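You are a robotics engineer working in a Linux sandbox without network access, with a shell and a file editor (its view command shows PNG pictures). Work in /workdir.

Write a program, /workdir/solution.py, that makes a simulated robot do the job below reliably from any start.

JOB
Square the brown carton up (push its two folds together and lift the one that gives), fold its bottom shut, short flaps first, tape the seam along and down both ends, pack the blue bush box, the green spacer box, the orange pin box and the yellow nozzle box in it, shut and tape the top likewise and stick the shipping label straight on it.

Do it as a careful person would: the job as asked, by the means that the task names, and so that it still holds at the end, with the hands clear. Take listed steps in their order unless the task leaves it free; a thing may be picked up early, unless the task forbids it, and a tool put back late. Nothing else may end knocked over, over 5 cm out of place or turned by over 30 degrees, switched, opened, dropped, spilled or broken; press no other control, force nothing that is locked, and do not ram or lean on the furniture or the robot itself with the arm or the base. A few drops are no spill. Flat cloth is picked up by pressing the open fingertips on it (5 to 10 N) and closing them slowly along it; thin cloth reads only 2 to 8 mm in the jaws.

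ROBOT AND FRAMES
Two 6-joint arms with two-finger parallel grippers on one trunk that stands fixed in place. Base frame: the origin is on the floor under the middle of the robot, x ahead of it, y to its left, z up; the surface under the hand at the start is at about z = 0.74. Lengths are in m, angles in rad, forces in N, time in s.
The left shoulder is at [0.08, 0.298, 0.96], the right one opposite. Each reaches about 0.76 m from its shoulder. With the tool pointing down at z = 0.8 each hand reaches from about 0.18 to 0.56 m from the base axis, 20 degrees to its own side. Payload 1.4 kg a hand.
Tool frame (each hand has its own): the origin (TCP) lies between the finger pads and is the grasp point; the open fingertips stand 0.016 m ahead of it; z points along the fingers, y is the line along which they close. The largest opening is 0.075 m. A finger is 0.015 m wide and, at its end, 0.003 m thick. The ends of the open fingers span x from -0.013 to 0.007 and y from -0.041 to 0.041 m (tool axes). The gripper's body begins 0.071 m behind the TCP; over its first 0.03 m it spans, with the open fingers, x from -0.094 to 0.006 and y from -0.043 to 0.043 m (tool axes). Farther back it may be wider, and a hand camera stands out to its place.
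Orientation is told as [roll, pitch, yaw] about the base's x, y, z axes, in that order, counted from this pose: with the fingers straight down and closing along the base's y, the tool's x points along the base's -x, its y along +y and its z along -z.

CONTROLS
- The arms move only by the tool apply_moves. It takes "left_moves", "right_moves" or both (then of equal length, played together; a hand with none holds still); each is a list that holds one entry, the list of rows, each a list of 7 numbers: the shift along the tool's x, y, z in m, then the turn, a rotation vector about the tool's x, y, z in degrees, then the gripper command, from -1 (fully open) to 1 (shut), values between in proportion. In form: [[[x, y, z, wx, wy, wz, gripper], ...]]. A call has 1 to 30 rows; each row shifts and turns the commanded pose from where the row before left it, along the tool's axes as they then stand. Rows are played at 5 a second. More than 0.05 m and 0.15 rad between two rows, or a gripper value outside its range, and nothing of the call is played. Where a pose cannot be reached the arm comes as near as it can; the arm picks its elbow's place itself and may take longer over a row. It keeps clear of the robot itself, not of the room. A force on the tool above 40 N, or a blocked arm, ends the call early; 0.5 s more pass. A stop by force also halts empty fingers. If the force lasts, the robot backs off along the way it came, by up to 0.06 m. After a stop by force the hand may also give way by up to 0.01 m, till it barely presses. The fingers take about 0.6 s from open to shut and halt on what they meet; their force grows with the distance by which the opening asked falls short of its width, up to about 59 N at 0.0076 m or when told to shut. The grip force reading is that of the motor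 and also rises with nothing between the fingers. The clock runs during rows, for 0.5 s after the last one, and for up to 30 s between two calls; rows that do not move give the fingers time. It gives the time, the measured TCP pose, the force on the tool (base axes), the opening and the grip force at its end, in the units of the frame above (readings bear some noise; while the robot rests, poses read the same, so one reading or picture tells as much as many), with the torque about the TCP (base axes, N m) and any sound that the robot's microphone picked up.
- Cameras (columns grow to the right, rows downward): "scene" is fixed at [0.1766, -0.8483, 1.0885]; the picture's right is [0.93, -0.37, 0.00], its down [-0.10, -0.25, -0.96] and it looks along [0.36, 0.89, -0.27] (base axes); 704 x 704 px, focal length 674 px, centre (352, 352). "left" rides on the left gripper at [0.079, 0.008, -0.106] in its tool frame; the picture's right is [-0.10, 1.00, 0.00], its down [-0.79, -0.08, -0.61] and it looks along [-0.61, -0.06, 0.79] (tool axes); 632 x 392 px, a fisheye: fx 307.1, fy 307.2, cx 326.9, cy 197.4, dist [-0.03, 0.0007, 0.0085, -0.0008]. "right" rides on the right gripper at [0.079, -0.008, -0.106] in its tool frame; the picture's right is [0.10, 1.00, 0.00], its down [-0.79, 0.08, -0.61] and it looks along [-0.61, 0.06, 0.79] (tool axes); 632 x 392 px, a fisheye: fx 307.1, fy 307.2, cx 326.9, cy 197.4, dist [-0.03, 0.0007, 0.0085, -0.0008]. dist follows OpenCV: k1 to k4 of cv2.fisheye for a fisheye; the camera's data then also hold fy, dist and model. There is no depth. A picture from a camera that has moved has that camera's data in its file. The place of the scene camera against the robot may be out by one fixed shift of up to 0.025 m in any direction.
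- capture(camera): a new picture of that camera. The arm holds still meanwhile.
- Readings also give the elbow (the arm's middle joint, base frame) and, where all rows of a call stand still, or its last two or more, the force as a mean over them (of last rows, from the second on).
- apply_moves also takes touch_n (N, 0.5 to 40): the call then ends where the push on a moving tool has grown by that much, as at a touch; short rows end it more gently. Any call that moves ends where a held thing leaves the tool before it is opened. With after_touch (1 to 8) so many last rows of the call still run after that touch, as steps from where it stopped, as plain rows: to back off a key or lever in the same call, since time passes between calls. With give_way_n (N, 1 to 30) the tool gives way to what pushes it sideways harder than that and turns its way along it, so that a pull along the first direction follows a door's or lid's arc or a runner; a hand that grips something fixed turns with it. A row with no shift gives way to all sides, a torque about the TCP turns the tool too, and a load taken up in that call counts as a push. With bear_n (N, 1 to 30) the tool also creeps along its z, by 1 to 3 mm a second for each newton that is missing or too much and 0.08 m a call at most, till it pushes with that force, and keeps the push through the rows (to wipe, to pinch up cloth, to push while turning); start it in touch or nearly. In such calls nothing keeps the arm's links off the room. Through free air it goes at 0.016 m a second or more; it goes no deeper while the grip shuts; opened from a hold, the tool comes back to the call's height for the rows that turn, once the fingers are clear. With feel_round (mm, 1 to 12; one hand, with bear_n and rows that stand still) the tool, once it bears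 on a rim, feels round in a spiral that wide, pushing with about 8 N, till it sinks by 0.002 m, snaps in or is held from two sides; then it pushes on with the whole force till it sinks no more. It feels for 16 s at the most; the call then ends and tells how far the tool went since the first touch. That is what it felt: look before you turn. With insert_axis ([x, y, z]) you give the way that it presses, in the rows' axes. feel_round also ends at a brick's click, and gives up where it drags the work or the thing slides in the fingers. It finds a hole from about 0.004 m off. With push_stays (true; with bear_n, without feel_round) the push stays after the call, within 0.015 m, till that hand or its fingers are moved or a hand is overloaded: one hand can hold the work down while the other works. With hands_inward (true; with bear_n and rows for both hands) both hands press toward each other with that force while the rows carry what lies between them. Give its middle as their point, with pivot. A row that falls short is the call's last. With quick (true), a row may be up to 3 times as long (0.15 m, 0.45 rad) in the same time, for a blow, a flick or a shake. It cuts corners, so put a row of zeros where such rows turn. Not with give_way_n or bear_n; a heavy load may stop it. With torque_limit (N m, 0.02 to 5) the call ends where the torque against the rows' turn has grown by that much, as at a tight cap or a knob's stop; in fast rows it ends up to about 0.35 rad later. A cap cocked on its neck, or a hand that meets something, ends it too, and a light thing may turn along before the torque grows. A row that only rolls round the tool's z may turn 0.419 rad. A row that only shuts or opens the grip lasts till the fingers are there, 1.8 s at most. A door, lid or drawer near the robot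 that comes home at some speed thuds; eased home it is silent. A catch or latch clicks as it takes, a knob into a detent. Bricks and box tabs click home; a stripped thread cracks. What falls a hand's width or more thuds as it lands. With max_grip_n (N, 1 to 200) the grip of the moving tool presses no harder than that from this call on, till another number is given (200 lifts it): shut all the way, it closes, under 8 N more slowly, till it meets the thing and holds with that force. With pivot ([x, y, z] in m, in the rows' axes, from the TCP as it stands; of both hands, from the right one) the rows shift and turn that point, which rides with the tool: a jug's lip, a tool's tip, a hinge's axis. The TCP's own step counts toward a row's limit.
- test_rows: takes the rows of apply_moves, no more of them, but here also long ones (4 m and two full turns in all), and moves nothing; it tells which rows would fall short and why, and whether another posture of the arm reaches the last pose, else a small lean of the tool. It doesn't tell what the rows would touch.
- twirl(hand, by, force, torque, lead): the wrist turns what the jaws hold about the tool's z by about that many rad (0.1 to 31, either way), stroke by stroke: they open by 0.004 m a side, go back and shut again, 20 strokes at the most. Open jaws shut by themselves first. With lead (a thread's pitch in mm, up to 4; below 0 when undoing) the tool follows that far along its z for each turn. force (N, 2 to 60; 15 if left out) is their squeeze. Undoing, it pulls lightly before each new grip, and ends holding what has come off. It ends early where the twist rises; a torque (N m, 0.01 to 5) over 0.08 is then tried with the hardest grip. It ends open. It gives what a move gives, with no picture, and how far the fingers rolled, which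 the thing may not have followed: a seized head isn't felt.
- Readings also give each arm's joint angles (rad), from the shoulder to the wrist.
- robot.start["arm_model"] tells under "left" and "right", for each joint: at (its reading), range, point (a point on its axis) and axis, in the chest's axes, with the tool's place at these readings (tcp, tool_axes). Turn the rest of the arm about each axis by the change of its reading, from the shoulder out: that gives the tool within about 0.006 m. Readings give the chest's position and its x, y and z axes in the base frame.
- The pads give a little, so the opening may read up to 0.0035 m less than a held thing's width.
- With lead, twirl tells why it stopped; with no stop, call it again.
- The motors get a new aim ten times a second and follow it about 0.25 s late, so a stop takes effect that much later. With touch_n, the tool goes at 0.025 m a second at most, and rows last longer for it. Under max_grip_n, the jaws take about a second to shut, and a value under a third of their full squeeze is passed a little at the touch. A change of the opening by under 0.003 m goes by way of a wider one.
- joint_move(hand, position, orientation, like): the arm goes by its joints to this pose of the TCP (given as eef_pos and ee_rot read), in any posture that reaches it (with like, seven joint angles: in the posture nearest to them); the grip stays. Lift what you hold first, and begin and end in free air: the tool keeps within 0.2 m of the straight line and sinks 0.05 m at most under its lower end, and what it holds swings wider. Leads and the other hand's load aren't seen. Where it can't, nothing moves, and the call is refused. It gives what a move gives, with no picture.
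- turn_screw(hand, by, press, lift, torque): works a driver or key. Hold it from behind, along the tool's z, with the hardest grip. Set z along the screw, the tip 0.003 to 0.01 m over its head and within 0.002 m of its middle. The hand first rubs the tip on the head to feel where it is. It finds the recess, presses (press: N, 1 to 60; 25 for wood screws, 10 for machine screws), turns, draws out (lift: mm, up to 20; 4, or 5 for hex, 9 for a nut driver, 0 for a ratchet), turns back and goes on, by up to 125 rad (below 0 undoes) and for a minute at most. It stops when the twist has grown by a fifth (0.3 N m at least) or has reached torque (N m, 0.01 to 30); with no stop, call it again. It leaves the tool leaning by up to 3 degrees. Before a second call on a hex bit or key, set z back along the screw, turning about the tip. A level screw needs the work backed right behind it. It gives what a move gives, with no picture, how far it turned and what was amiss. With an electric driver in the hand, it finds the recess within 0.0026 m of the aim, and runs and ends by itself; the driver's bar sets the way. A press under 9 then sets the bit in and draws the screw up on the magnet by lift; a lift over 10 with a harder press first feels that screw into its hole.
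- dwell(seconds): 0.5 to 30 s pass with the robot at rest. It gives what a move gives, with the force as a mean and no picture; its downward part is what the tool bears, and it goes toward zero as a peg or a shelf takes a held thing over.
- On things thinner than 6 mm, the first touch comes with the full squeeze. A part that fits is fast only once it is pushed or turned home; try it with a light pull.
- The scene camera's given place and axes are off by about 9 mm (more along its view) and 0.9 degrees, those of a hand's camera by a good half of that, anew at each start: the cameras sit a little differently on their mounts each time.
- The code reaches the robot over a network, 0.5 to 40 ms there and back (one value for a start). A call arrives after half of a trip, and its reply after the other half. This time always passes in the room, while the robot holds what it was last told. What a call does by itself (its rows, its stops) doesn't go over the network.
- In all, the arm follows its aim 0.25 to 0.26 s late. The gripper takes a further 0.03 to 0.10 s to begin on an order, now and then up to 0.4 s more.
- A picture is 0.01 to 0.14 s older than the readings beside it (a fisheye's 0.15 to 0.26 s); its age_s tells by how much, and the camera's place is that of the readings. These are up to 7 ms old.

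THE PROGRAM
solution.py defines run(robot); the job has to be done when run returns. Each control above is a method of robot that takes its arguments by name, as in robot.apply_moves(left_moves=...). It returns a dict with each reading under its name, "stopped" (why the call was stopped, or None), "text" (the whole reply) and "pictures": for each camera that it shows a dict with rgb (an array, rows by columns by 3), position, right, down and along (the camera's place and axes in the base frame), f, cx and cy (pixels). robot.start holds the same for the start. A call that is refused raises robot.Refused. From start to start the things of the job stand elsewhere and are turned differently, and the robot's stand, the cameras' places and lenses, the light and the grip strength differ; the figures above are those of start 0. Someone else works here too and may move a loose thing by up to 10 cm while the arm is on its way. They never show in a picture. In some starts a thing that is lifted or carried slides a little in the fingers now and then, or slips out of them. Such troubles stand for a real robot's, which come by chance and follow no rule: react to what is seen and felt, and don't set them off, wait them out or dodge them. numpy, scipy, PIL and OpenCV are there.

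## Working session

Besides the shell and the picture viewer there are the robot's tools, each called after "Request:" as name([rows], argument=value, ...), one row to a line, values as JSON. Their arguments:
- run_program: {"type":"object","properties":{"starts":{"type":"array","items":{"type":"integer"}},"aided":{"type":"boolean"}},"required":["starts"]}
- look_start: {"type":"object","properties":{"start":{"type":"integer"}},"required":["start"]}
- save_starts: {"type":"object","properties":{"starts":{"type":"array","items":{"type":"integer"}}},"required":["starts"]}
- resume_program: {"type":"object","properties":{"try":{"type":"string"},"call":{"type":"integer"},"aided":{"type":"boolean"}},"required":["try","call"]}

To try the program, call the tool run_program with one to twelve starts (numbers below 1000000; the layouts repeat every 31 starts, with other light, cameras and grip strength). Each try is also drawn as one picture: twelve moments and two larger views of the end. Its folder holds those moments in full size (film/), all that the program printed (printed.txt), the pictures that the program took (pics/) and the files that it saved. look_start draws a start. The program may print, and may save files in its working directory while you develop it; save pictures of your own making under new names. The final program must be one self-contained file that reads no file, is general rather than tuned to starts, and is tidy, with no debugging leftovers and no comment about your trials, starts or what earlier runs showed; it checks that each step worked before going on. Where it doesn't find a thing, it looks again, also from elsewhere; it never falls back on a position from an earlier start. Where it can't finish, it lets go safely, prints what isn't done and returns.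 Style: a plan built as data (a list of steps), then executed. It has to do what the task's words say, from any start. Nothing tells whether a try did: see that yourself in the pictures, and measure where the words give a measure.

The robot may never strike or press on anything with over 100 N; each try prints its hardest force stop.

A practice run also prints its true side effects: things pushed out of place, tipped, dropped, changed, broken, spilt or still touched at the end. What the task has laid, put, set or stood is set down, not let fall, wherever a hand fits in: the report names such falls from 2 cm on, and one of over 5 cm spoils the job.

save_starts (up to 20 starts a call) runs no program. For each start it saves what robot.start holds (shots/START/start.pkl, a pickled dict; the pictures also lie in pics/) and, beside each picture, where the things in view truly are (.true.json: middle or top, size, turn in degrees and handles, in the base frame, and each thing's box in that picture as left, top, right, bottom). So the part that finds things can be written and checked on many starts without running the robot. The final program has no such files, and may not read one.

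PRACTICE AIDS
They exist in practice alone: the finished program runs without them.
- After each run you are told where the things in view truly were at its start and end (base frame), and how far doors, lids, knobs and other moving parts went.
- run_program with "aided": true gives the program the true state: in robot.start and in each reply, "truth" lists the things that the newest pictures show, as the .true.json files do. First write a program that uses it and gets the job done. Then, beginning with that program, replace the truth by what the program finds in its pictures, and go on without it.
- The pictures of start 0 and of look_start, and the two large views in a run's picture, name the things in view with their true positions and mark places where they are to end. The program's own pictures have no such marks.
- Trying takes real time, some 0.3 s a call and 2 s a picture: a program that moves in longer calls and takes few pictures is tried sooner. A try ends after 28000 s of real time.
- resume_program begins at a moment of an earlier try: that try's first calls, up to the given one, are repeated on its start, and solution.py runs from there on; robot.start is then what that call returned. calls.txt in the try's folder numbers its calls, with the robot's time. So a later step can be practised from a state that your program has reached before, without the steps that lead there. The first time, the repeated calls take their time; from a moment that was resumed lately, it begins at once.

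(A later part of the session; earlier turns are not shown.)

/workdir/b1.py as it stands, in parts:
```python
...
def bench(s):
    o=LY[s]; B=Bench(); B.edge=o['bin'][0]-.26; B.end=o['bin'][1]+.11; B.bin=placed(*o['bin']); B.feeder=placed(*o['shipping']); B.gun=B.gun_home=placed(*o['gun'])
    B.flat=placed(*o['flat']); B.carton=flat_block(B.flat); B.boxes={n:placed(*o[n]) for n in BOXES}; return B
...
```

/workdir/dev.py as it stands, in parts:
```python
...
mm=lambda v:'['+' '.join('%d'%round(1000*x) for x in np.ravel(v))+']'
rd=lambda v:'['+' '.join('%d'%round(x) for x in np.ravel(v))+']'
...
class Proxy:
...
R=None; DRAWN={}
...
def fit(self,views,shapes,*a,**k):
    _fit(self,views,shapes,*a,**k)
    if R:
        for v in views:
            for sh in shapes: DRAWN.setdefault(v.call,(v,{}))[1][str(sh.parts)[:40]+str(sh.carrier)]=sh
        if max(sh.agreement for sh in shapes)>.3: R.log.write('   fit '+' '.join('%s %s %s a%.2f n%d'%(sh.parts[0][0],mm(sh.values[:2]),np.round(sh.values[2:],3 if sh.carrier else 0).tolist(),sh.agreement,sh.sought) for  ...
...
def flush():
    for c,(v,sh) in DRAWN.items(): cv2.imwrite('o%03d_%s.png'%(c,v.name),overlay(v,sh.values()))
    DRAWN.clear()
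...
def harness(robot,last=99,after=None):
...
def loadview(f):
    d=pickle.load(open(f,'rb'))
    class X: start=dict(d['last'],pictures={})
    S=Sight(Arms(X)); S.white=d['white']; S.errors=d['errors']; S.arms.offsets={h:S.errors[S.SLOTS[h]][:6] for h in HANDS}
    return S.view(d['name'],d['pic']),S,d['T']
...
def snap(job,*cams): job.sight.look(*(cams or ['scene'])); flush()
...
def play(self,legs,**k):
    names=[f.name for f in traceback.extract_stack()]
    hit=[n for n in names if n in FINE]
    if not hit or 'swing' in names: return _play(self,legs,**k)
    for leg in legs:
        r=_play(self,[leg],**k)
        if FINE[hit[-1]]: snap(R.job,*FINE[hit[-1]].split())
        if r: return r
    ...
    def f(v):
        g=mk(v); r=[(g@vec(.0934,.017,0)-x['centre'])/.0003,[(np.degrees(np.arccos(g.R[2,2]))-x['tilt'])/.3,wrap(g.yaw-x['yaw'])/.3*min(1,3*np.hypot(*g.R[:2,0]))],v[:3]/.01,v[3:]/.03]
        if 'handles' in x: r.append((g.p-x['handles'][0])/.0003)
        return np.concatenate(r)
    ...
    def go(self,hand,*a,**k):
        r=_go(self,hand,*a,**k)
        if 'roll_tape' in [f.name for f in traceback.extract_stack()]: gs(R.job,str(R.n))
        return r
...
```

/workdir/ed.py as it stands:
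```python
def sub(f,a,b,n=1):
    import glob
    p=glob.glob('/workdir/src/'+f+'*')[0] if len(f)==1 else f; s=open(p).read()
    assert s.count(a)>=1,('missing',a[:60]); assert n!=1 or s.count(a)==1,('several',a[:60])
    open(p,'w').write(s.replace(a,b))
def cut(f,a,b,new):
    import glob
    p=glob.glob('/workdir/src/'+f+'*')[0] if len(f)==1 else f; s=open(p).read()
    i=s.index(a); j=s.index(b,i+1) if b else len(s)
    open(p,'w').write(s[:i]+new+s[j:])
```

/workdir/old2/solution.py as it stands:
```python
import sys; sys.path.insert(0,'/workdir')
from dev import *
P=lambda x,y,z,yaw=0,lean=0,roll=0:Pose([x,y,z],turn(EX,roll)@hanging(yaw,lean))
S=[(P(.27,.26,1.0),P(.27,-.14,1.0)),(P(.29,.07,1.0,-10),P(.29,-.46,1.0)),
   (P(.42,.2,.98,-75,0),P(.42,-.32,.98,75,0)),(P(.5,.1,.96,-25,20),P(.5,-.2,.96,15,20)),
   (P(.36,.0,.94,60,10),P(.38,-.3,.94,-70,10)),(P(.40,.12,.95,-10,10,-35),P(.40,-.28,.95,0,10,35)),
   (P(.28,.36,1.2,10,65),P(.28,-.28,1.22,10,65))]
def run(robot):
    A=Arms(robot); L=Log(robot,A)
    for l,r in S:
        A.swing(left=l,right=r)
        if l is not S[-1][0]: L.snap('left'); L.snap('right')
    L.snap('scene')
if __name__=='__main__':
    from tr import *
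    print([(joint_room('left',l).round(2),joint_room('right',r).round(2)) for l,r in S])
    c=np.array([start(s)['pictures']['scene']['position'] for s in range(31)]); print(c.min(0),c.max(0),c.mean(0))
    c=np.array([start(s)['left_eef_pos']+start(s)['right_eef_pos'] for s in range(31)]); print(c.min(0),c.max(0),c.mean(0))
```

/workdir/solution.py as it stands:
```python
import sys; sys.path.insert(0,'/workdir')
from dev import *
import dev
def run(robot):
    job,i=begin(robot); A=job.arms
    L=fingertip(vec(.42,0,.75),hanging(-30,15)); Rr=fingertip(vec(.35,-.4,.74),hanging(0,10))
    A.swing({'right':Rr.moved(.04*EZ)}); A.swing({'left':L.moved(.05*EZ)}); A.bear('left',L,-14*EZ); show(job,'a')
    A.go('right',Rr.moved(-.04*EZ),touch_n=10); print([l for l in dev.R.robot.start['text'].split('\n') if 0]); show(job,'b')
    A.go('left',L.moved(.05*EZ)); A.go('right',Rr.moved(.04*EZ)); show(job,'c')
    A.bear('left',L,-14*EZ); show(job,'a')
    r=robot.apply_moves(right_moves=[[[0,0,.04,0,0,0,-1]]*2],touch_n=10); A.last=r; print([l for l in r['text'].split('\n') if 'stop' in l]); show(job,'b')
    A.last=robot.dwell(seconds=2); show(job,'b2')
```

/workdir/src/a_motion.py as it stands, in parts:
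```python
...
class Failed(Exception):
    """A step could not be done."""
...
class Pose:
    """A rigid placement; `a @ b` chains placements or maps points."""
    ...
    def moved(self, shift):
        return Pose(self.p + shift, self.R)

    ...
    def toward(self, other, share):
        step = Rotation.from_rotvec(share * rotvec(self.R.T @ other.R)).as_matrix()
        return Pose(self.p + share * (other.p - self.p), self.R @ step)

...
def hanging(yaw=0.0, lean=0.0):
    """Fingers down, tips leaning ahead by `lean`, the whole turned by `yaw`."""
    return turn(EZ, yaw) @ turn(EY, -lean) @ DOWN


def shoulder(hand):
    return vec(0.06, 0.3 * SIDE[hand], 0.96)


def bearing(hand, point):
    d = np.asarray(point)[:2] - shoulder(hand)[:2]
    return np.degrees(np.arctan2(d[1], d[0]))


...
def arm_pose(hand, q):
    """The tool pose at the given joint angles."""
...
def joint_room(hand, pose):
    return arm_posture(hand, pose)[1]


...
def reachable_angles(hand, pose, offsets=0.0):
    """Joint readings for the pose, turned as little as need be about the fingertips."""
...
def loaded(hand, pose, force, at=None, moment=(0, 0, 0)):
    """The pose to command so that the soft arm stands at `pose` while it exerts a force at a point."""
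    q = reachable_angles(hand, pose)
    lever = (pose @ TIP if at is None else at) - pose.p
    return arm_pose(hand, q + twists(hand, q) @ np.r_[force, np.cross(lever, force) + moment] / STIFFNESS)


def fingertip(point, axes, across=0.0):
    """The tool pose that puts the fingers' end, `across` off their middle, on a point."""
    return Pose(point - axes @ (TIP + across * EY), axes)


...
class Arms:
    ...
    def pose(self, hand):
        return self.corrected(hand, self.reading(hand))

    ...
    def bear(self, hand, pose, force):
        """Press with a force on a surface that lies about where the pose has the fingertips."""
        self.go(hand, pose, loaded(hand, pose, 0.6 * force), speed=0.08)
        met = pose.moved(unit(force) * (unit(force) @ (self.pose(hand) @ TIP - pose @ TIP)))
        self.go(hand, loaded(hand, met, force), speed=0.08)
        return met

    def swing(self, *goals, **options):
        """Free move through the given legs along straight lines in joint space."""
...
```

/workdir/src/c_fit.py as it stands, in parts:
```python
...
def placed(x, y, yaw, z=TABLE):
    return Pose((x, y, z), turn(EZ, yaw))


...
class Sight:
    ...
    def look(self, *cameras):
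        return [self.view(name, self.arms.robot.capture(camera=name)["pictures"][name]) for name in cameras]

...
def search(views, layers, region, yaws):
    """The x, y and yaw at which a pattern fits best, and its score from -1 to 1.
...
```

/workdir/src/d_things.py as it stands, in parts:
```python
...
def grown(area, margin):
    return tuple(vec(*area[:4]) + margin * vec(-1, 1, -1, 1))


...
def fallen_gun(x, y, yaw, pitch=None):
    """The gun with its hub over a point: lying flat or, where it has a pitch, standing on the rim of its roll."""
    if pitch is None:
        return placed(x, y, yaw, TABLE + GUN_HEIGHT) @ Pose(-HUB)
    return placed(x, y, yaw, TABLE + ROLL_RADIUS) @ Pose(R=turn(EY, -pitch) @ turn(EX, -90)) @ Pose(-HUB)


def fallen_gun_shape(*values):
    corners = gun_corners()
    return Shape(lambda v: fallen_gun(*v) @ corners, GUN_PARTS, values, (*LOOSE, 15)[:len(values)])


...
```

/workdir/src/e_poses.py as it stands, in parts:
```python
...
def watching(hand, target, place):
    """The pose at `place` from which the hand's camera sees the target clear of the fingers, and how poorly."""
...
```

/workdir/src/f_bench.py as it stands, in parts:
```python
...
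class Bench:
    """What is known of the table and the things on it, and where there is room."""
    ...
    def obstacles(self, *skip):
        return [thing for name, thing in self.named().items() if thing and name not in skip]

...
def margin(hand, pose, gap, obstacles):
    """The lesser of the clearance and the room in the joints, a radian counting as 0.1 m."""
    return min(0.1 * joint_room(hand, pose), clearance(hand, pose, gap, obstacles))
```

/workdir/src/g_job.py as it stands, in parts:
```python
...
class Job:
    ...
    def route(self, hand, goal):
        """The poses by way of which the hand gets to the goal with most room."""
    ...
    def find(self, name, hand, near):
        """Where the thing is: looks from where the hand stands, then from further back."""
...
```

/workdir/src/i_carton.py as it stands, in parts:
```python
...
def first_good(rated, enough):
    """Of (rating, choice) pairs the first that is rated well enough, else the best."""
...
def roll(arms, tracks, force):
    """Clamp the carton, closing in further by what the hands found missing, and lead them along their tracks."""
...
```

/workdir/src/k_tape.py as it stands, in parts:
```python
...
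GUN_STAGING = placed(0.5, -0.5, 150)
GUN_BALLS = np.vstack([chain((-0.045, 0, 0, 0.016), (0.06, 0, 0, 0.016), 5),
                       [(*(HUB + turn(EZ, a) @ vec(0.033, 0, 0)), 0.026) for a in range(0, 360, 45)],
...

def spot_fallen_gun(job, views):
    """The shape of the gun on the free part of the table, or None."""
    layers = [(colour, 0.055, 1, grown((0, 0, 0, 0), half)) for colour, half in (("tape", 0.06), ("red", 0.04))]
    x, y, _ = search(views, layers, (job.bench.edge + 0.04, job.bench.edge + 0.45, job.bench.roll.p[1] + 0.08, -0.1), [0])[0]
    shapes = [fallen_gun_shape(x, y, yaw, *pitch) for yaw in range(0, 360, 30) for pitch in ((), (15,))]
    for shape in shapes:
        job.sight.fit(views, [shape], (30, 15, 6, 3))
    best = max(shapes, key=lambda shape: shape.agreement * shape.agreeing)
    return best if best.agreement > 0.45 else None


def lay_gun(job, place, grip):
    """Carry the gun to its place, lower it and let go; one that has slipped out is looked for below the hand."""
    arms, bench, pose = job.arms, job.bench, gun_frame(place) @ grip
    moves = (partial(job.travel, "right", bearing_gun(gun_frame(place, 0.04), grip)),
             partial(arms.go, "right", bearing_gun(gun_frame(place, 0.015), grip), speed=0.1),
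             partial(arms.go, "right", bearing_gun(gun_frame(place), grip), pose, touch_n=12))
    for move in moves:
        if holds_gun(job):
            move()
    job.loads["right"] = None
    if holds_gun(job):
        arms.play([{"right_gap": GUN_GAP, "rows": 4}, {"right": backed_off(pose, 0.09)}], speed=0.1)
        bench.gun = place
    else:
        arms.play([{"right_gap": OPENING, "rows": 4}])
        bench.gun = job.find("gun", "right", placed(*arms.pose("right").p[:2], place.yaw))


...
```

View /workdir/m.png

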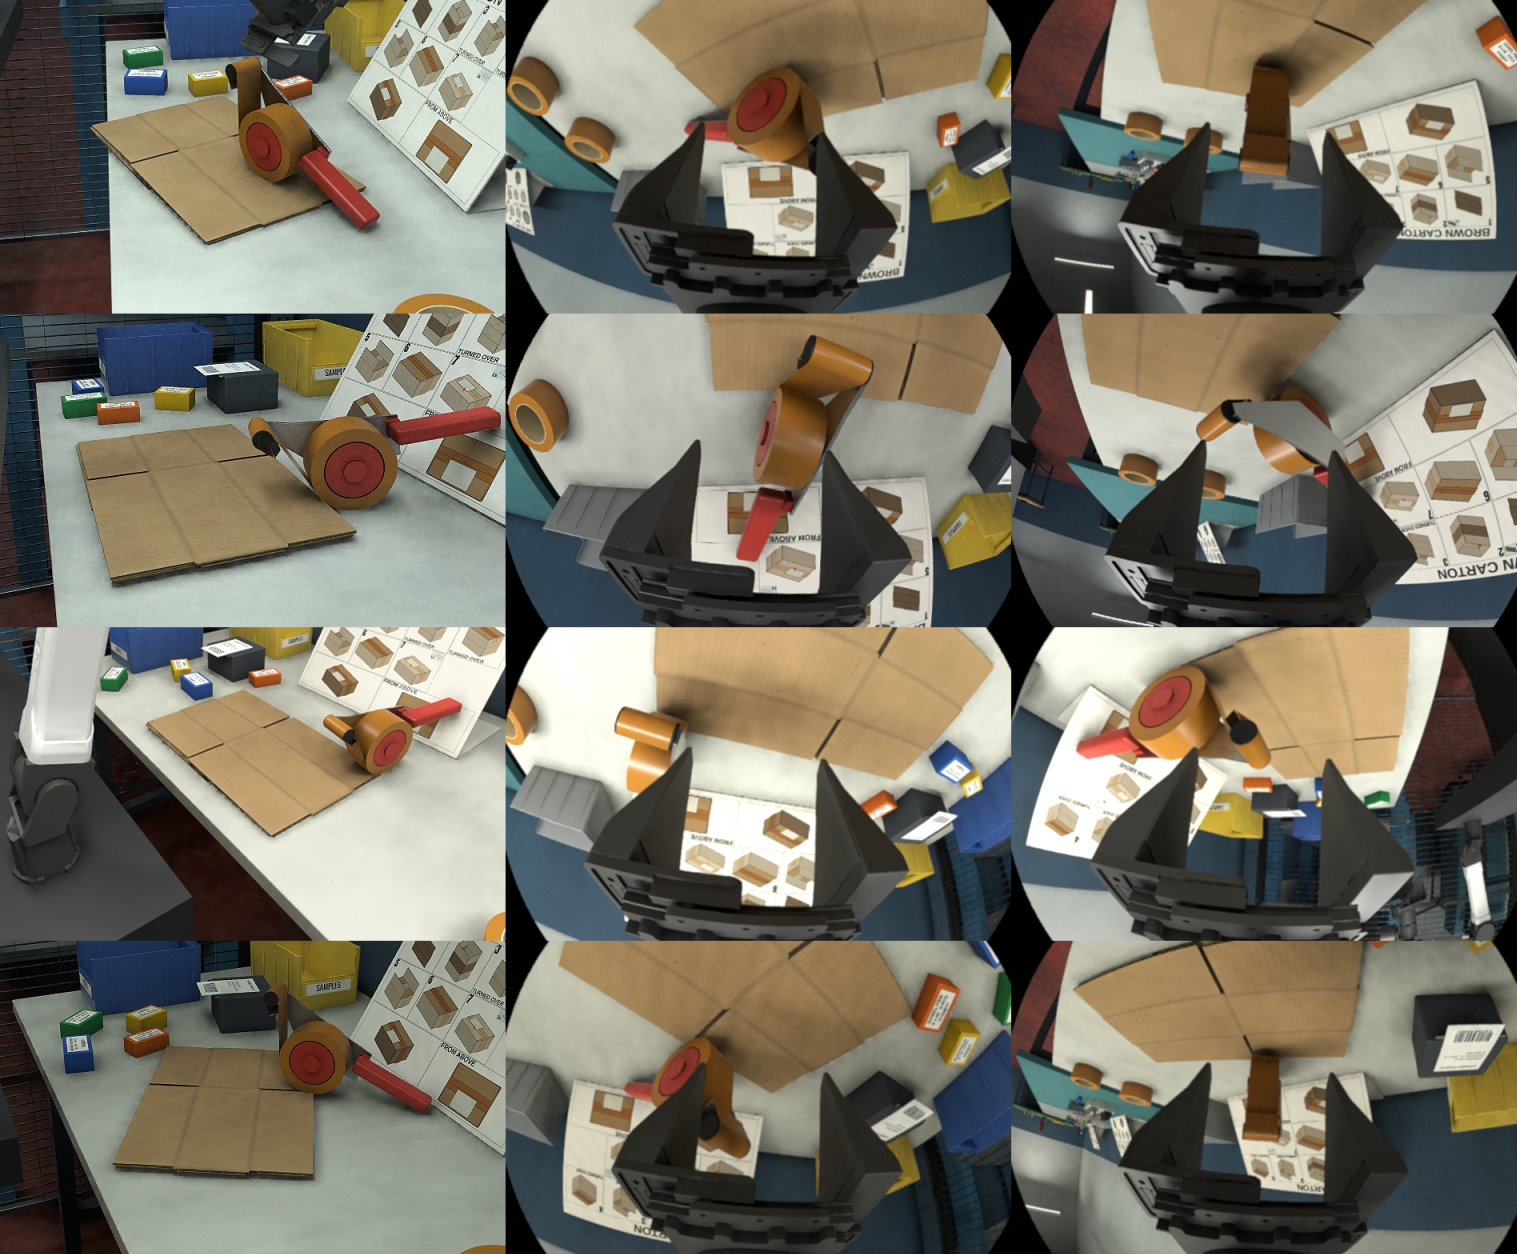

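```bash
cd /workdir && cat > t.py <<'E'
from dev import *
from multiprocessing import Pool
def one(a):
    r,cs=a; V=[loadview('runs/%s/v%03d.pkl'%(r,c)) for c in cs]; x=[x for _,_,T in V for k,x in T.items() if 'gun' in k][-1]
    class J: sight=V[0][1]; bench=Bench()
    J.bench.edge={'22':.36,'55':.36,'3':.31,'5':.31,'18':.31,'1':.21,'13':.21}.get(r.split('start')[1],.26); J.bench.roll=placed(.4,-.8 if r[-2:] in('t7','13','55') else -.66,0)
    views=[v[0] for v in V]; job=J
    layers = [(colour, 0.055, 1, grown((0, 0, 0, 0), half)) for colour, half in (("tape", 0.06), ("red", 0.04))]
    (X, y, _),sc = search(views, layers, (job.bench.edge + 0.04, job.bench.edge + 0.45, job.bench.roll.p[1] + 0.08, -0.1), [0])
    shapes = [fallen_gun_shape(X, y, yaw, *pitch) for yaw in range(0, 360, 30) for pitch in ((), (15,))]
    for shape in shapes:
        job.sight.fit(views, [shape], (30, 15, 6, 3))
    s = max(shapes, key=lambda shape: shape.agreement * shape.agreeing);G=fallen_gun(*s.values)
    return '%s %s true %s y%d t%d: seed %s %.2f '%(r,[v.name[0] for v in views],mm(x['centre']),x['yaw'],x['tilt'],mm([X,y]),sc)+('%s %s a%.2f n%d'%(mm(G@vec(.0934,.017,0)),rd(s.values[2:]),s.agreement,s.sought) if s else 'None')
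print('\n'.join(Pool(4).map(one,[('098_start18',(538,540)),('097_start22',(46,50,52)),('097_start5',(40,44,46)),('097_start0',(40,44,46)),('097_start55',(45,49,51)),('097_start1',(40,44,46)) ,('097_start3',(40,44,46)),('097_start7',(82,86,88)),('097_start13',(40,42,44)),('097_start13',(62,66,68))])))
E
time python3 t.py
```

```text
098_start18 ['r', 'r'] true [643 -423 791] y174 t90: seed [365 -526] 0.00 [356 -495 792] [295 17] a0.10 n16
097_start22 ['s', 'r', 'r'] true [617 -196 798] y137 t89: seed [592 -169] -0.06 [616 -189 788] [138 23] a0.75 n372
097_start5 ['s', 'r', 'r'] true [579 -245 799] y147 t88: seed [551 -226] 0.08 [581 -246 788] [146 23] a0.85 n387
097_start0 ['s', 'r', 'r'] true [621 -304 769] y132 t175: seed [300 -580] -0.14 [256 -553 793] [325 16] a0.16 n154
097_start55 ['s', 'r', 'r'] true [629 -420 798] y122 t90: seed [808 -720] -0.11 [753 -666 792] [301 16] a0.12 n286
097_start1 ['s', 'r', 'r'] true [609 -304 809] y165 t90: seed [250 -100] -0.20 [219 -139 792] [88 17] a0.03 n150
097_start3 ['s', 'r', 'r'] true [674 -314 811] y172 t92: seed [590 -580] -0.18 [602 -632 769] [94] a0.28 n42
097_start7 ['s', 'r', 'r'] true [680 -304 799] y135 t88: seed [708 -720] -0.07 [674 -761 769] [128] a0.09 n73
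097_start13 ['s', 'r', 'r'] true [635 -272 769] y94 t0: seed [634 -243] 0.06 [638 -271 769] [94] a0.88 n275
097_start13 ['s', 'r', 'r'] true [492 -599 789] y89 t90: seed [490 -561] 0.00 [497 -602 790] [89 19] a0.82 n472
real	0m23.952s
user	0m46.670s
sys	0m0.180s
```

```bash
cd /workdir && python3 - <<'E'
s=open('t.py').read()
s=s.replace('''layers = [(colour, 0.055, 1, grown((0, 0, 0, 0), half)) for colour, half in (("tape", 0.06), ("red", 0.04))]''','''layers = [(colour, 0.05, w, grown((0, 0, 0, 0), .04)) for colour, w in (("tape", 1), ("red", 1),("white",-1))]''')
open('t.py','w').write(s)
E
time python3 t.py
```

```text
098_start18 ['r', 'r'] true [643 -423 791] y174 t90: seed [758 -175] 0.05 [786 -138 790] [195 20] a0.13 n107
097_start22 ['s', 'r', 'r'] true [617 -196 798] y137 t89: seed [595 -163] 0.25 [616 -189 788] [137 23] a0.76 n379
097_start5 ['s', 'r', 'r'] true [579 -245 799] y147 t88: seed [557 -220] 0.28 [581 -246 788] [146 23] a0.84 n386
097_start0 ['s', 'r', 'r'] true [621 -304 769] y132 t175: seed [498 -256] -0.05 [543 -289 769] [139] a0.15 n478
097_start55 ['s', 'r', 'r'] true [629 -420 798] y122 t90: seed [607 -390] 0.22 [616 -423 788] [120 23] a0.71 n356
097_start1 ['s', 'r', 'r'] true [609 -304 809] y165 t90: seed [250 -100] -0.09 [219 -139 792] [88 17] a0.03 n150
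097_start3 ['s', 'r', 'r'] true [674 -314 811] y172 t92: seed [626 -304] 0.15 [681 -307 804] [173 -2] a0.75 n328
097_start7 ['s', 'r', 'r'] true [680 -304 799] y135 t88: seed [651 -282] 0.17 [674 -311 788] [133 23] a0.73 n308
097_start13 ['s', 'r', 'r'] true [635 -272 769] y94 t0: seed [616 -243] 0.23 [638 -271 769] [94] a0.87 n276
097_start13 ['s', 'r', 'r'] true [492 -599 789] y89 t90: seed [505 -573] 0.26 [497 -602 790] [89 19] a0.80 n469
real	0m26.442s
user	0m50.610s
sys	0m0.182s
```

```bash
cd /workdir && cat > e.py <<'E'
from ed import *
cut('k','def spot_fallen_gun','def lay_gun','''def find_fallen_gun(job):
    """How the gun has come to rest on the table, looked for from one place after the other."""
    bench, views = job.bench, []
    layers = [(colour, 0.05, weight, grown((0, 0, 0, 0), 0.04)) for colour, weight in (("tape", 1), ("red", 1), ("white", -1))]
    for target, place in GUN_LOOKOUTS:
        job.travel("right", watching("right", vec(*target, TABLE), vec(*place))[0], OPENING)
        views += job.sight.look("right", "scene")
        for some in (views, views[-2:-1]):
            x, y, _ = search(some, layers, (bench.edge + 0.04, bench.edge + 0.45, bench.roll.p[1] + 0.08, -0.1), [0])[0]
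            shapes = [fallen_gun_shape(x, y, yaw, *pitch) for yaw in range(0, 360, 30) for pitch in ((), (15,))]
            for shape in shapes:
                job.sight.fit(views[-2:], [shape], (30, 15, 6, 3))
            best = max(shapes, key=lambda shape: shape.agreement * shape.agreeing)
            if best.agreement > 0.5:
                return fallen_gun(*best.values)
    raise Failed("the tape gun is not to be seen")


def reaching(points, gap, obstacles):
    """Poses that put the right fingertips on the points, each as upright as the arm and the obstacles allow."""
    ways = list(product((20, 30, 40, 50, 60), (0, 20, -20, 40, -40)))
    return [first_good(((margin("right", pose, gap, obstacles), pose) for pose in
                        (fingertip(point, hanging(bearing("right", point) + aside, lean)) for lean, aside in ways)), 0.012)[1]
            for point in points]


def tip_gun(job, gun):
    """Push over a gun that stands on its roll, so that it lies hub up."""
    start, = reaching([gun @ (HUB + 0.055 * EZ) + 0.035 * EZ], 0.0, job.bench.obstacles())
    job.travel("right", start, 0.0)
    job.arms.go("right", start.moved(-0.085 * gun.R[:, 2]), start.moved(0.05 * EZ), speed=0.06)


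def drag_gun(job, gun):
    """Pinch the knob of the hub and draw the lying gun to the free part of the table."""
    arms, knob = job.arms, gun @ (HUB + 0.026 * EZ)
    free = vec(max(0.44, job.bench.edge + 0.13), -0.47, knob[2])
    start, end = reaching([knob, free], 0.045, job.bench.obstacles("gun", "handle"))
    job.travel("right", start.moved(0.04 * EZ), 0.045)
    met = arms.bear("right", start, -4 * EZ)
    end = end.moved(met.p - start.p)
    arms.play([{"right_gap": 0.0, "rows": 5}, *({"right": loaded("right", met.toward(end, share), -4 * EZ)} for share in (0.3, 0.6, 1))],
              speed=0.06, max_grip_n=15)
    arms.play([{"right_gap": 0.045, "rows": 3}, {"right": arms.pose("right").moved(0.06 * EZ)}])


def recover_gun(job):
    """Bring a gun that has slipped out to lie flat with its handle in reach."""
    for attempt in range(6):
        gun = find_fallen_gun(job)
        job.bench.gun = gun @ Pose(-GUN_HEIGHT * EZ)
        if gun.R[2, 2] < 0.5:
            tip_gun(job, gun)
        elif np.linalg.norm((gun.p - shoulder("right"))[:2]) > 0.58 and attempt < 5:
            drag_gun(job, gun)
        else:
            return
    raise Failed("the tape gun cannot be laid flat again")


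''')
sub('k','''        bench.gun = job.find("gun", "right", placed(*arms.pose("right").p[:2], place.yaw))''','''        recover_gun(job)''')
sub('k','''one that has slipped out is looked for below the hand.''','''one that has slipped out is recovered.''')
sub('k','''GUN_BALLS = np''','''# What to look at, and from where, for a gun that has slipped out.
GUN_LOOKOUTS = (((0.58, -0.38), (0.4, -0.48, 1.02)), ((0.42, -0.48), (0.3, -0.5, 1.0)), ((0.6, -0.25), (0.5, -0.48, 0.98)))
GUN_BALLS = np''')
E
python3 e.py; grep -n "def first_good" -A12 src/*.py
cat > solution.py <<'E'
import sys; sys.path.insert(0,'/workdir')
from dev import *
import dev
def run(robot):
    rng=np.random.default_rng(int(robot.start['left_eef_pos'][0]*1e5)); todo=list(rng.permutation([.25,.5,.8]))[:2]; back=[rng.uniform(.35,.9)]
    _t=Job.travel
    def tg():
        x=[x for k,x in dev.R.T.items() if 'gun' in k][0]; return '%s y%d t%d'%(mm(x['centre']),x['yaw'],x['tilt'])
    def travel(job,h,goal,gap=None):
        names=[f.name for f in traceback.extract_stack()][-3:-1]; A=job.arms; share=None
        if names[1]=='lay_strip' and goal.p[2]>.9 and todo: share=todo.pop()
        if names==['tape_seam','lay_gun'] and back: share=back.pop(); print('back',end=' ')
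        if share is None: return _t(job,h,goal,gap)
        Q=np.array([reachable_angles(h,p) for p in [A.aim(h)]+job.route(h,goal)]); d=np.r_[0,np.cumsum(np.abs(np.diff(Q,axis=0)).max(1))]; d/=d[-1]
        at=lambda s:arm_pose(h,np.array([np.interp(s,d,Q[:,j]) for j in range(6)]))
        A.swing(*[{h:at(s)} for s in np.linspace(0,share,6)[1:]],{h:at(share+.1),'right_gap':.075}); A.play([{'right_gap':.075,'rows':5}]); snap(job); print('drop %.2f #%d %s'%(share,dev.R.n,tg()))
    Job.travel=travel
    _f=dev.find_fallen_gun
    def ff(job):
        g=_f(job); print('  #%d found %s y%d up%.1f true %s'%(dev.R.n,mm(g@vec(.0934,.017,0)),g.yaw,g.R[2,2],tg())); flush(); return g
    dev.find_fallen_gun=ff
    harness(robot,last=6)
E
python3 - <<'E'
from dev import *
for t,p in GUN_LOOKOUTS:
    P,poor=watching('right',vec(*t,TABLE),vec(*p)); print(poor,joint_room('right',P))
E
```

```text
src/i_carton.py:16:def first_good(rated, enough):
src/i_carton.py-17-    """Of (rating, choice) pairs the first that is rated well enough, else the best."""
src/i_carton.py-18-    best = (-np.inf, None)
src/i_carton.py-19-    for pair in rated:
src/i_carton.py-20-        best = pair if pair[0] > best[0] else best
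src/i_carton.py-21-        if best[0] >= enough:
src/i_carton.py-22-            break
src/i_carton.py-23-    return best
src/i_carton.py-24-
src/i_carton.py-25-
src/i_carton.py-26-def best_of(hand, choices, track, obstacles=(), gap=0.0, enough=0.03):
src/i_carton.py-27-    """The margin and the first choice whose track leaves the hand enough of it, else the one that leaves most."""
src/i_carton.py-28-    best = (-np.inf, None)
0.02156160419087849 0.22116657388660754
0.01900338029050236 0.2890152420754659
0.08447292961316864 0.26836633548608657
```

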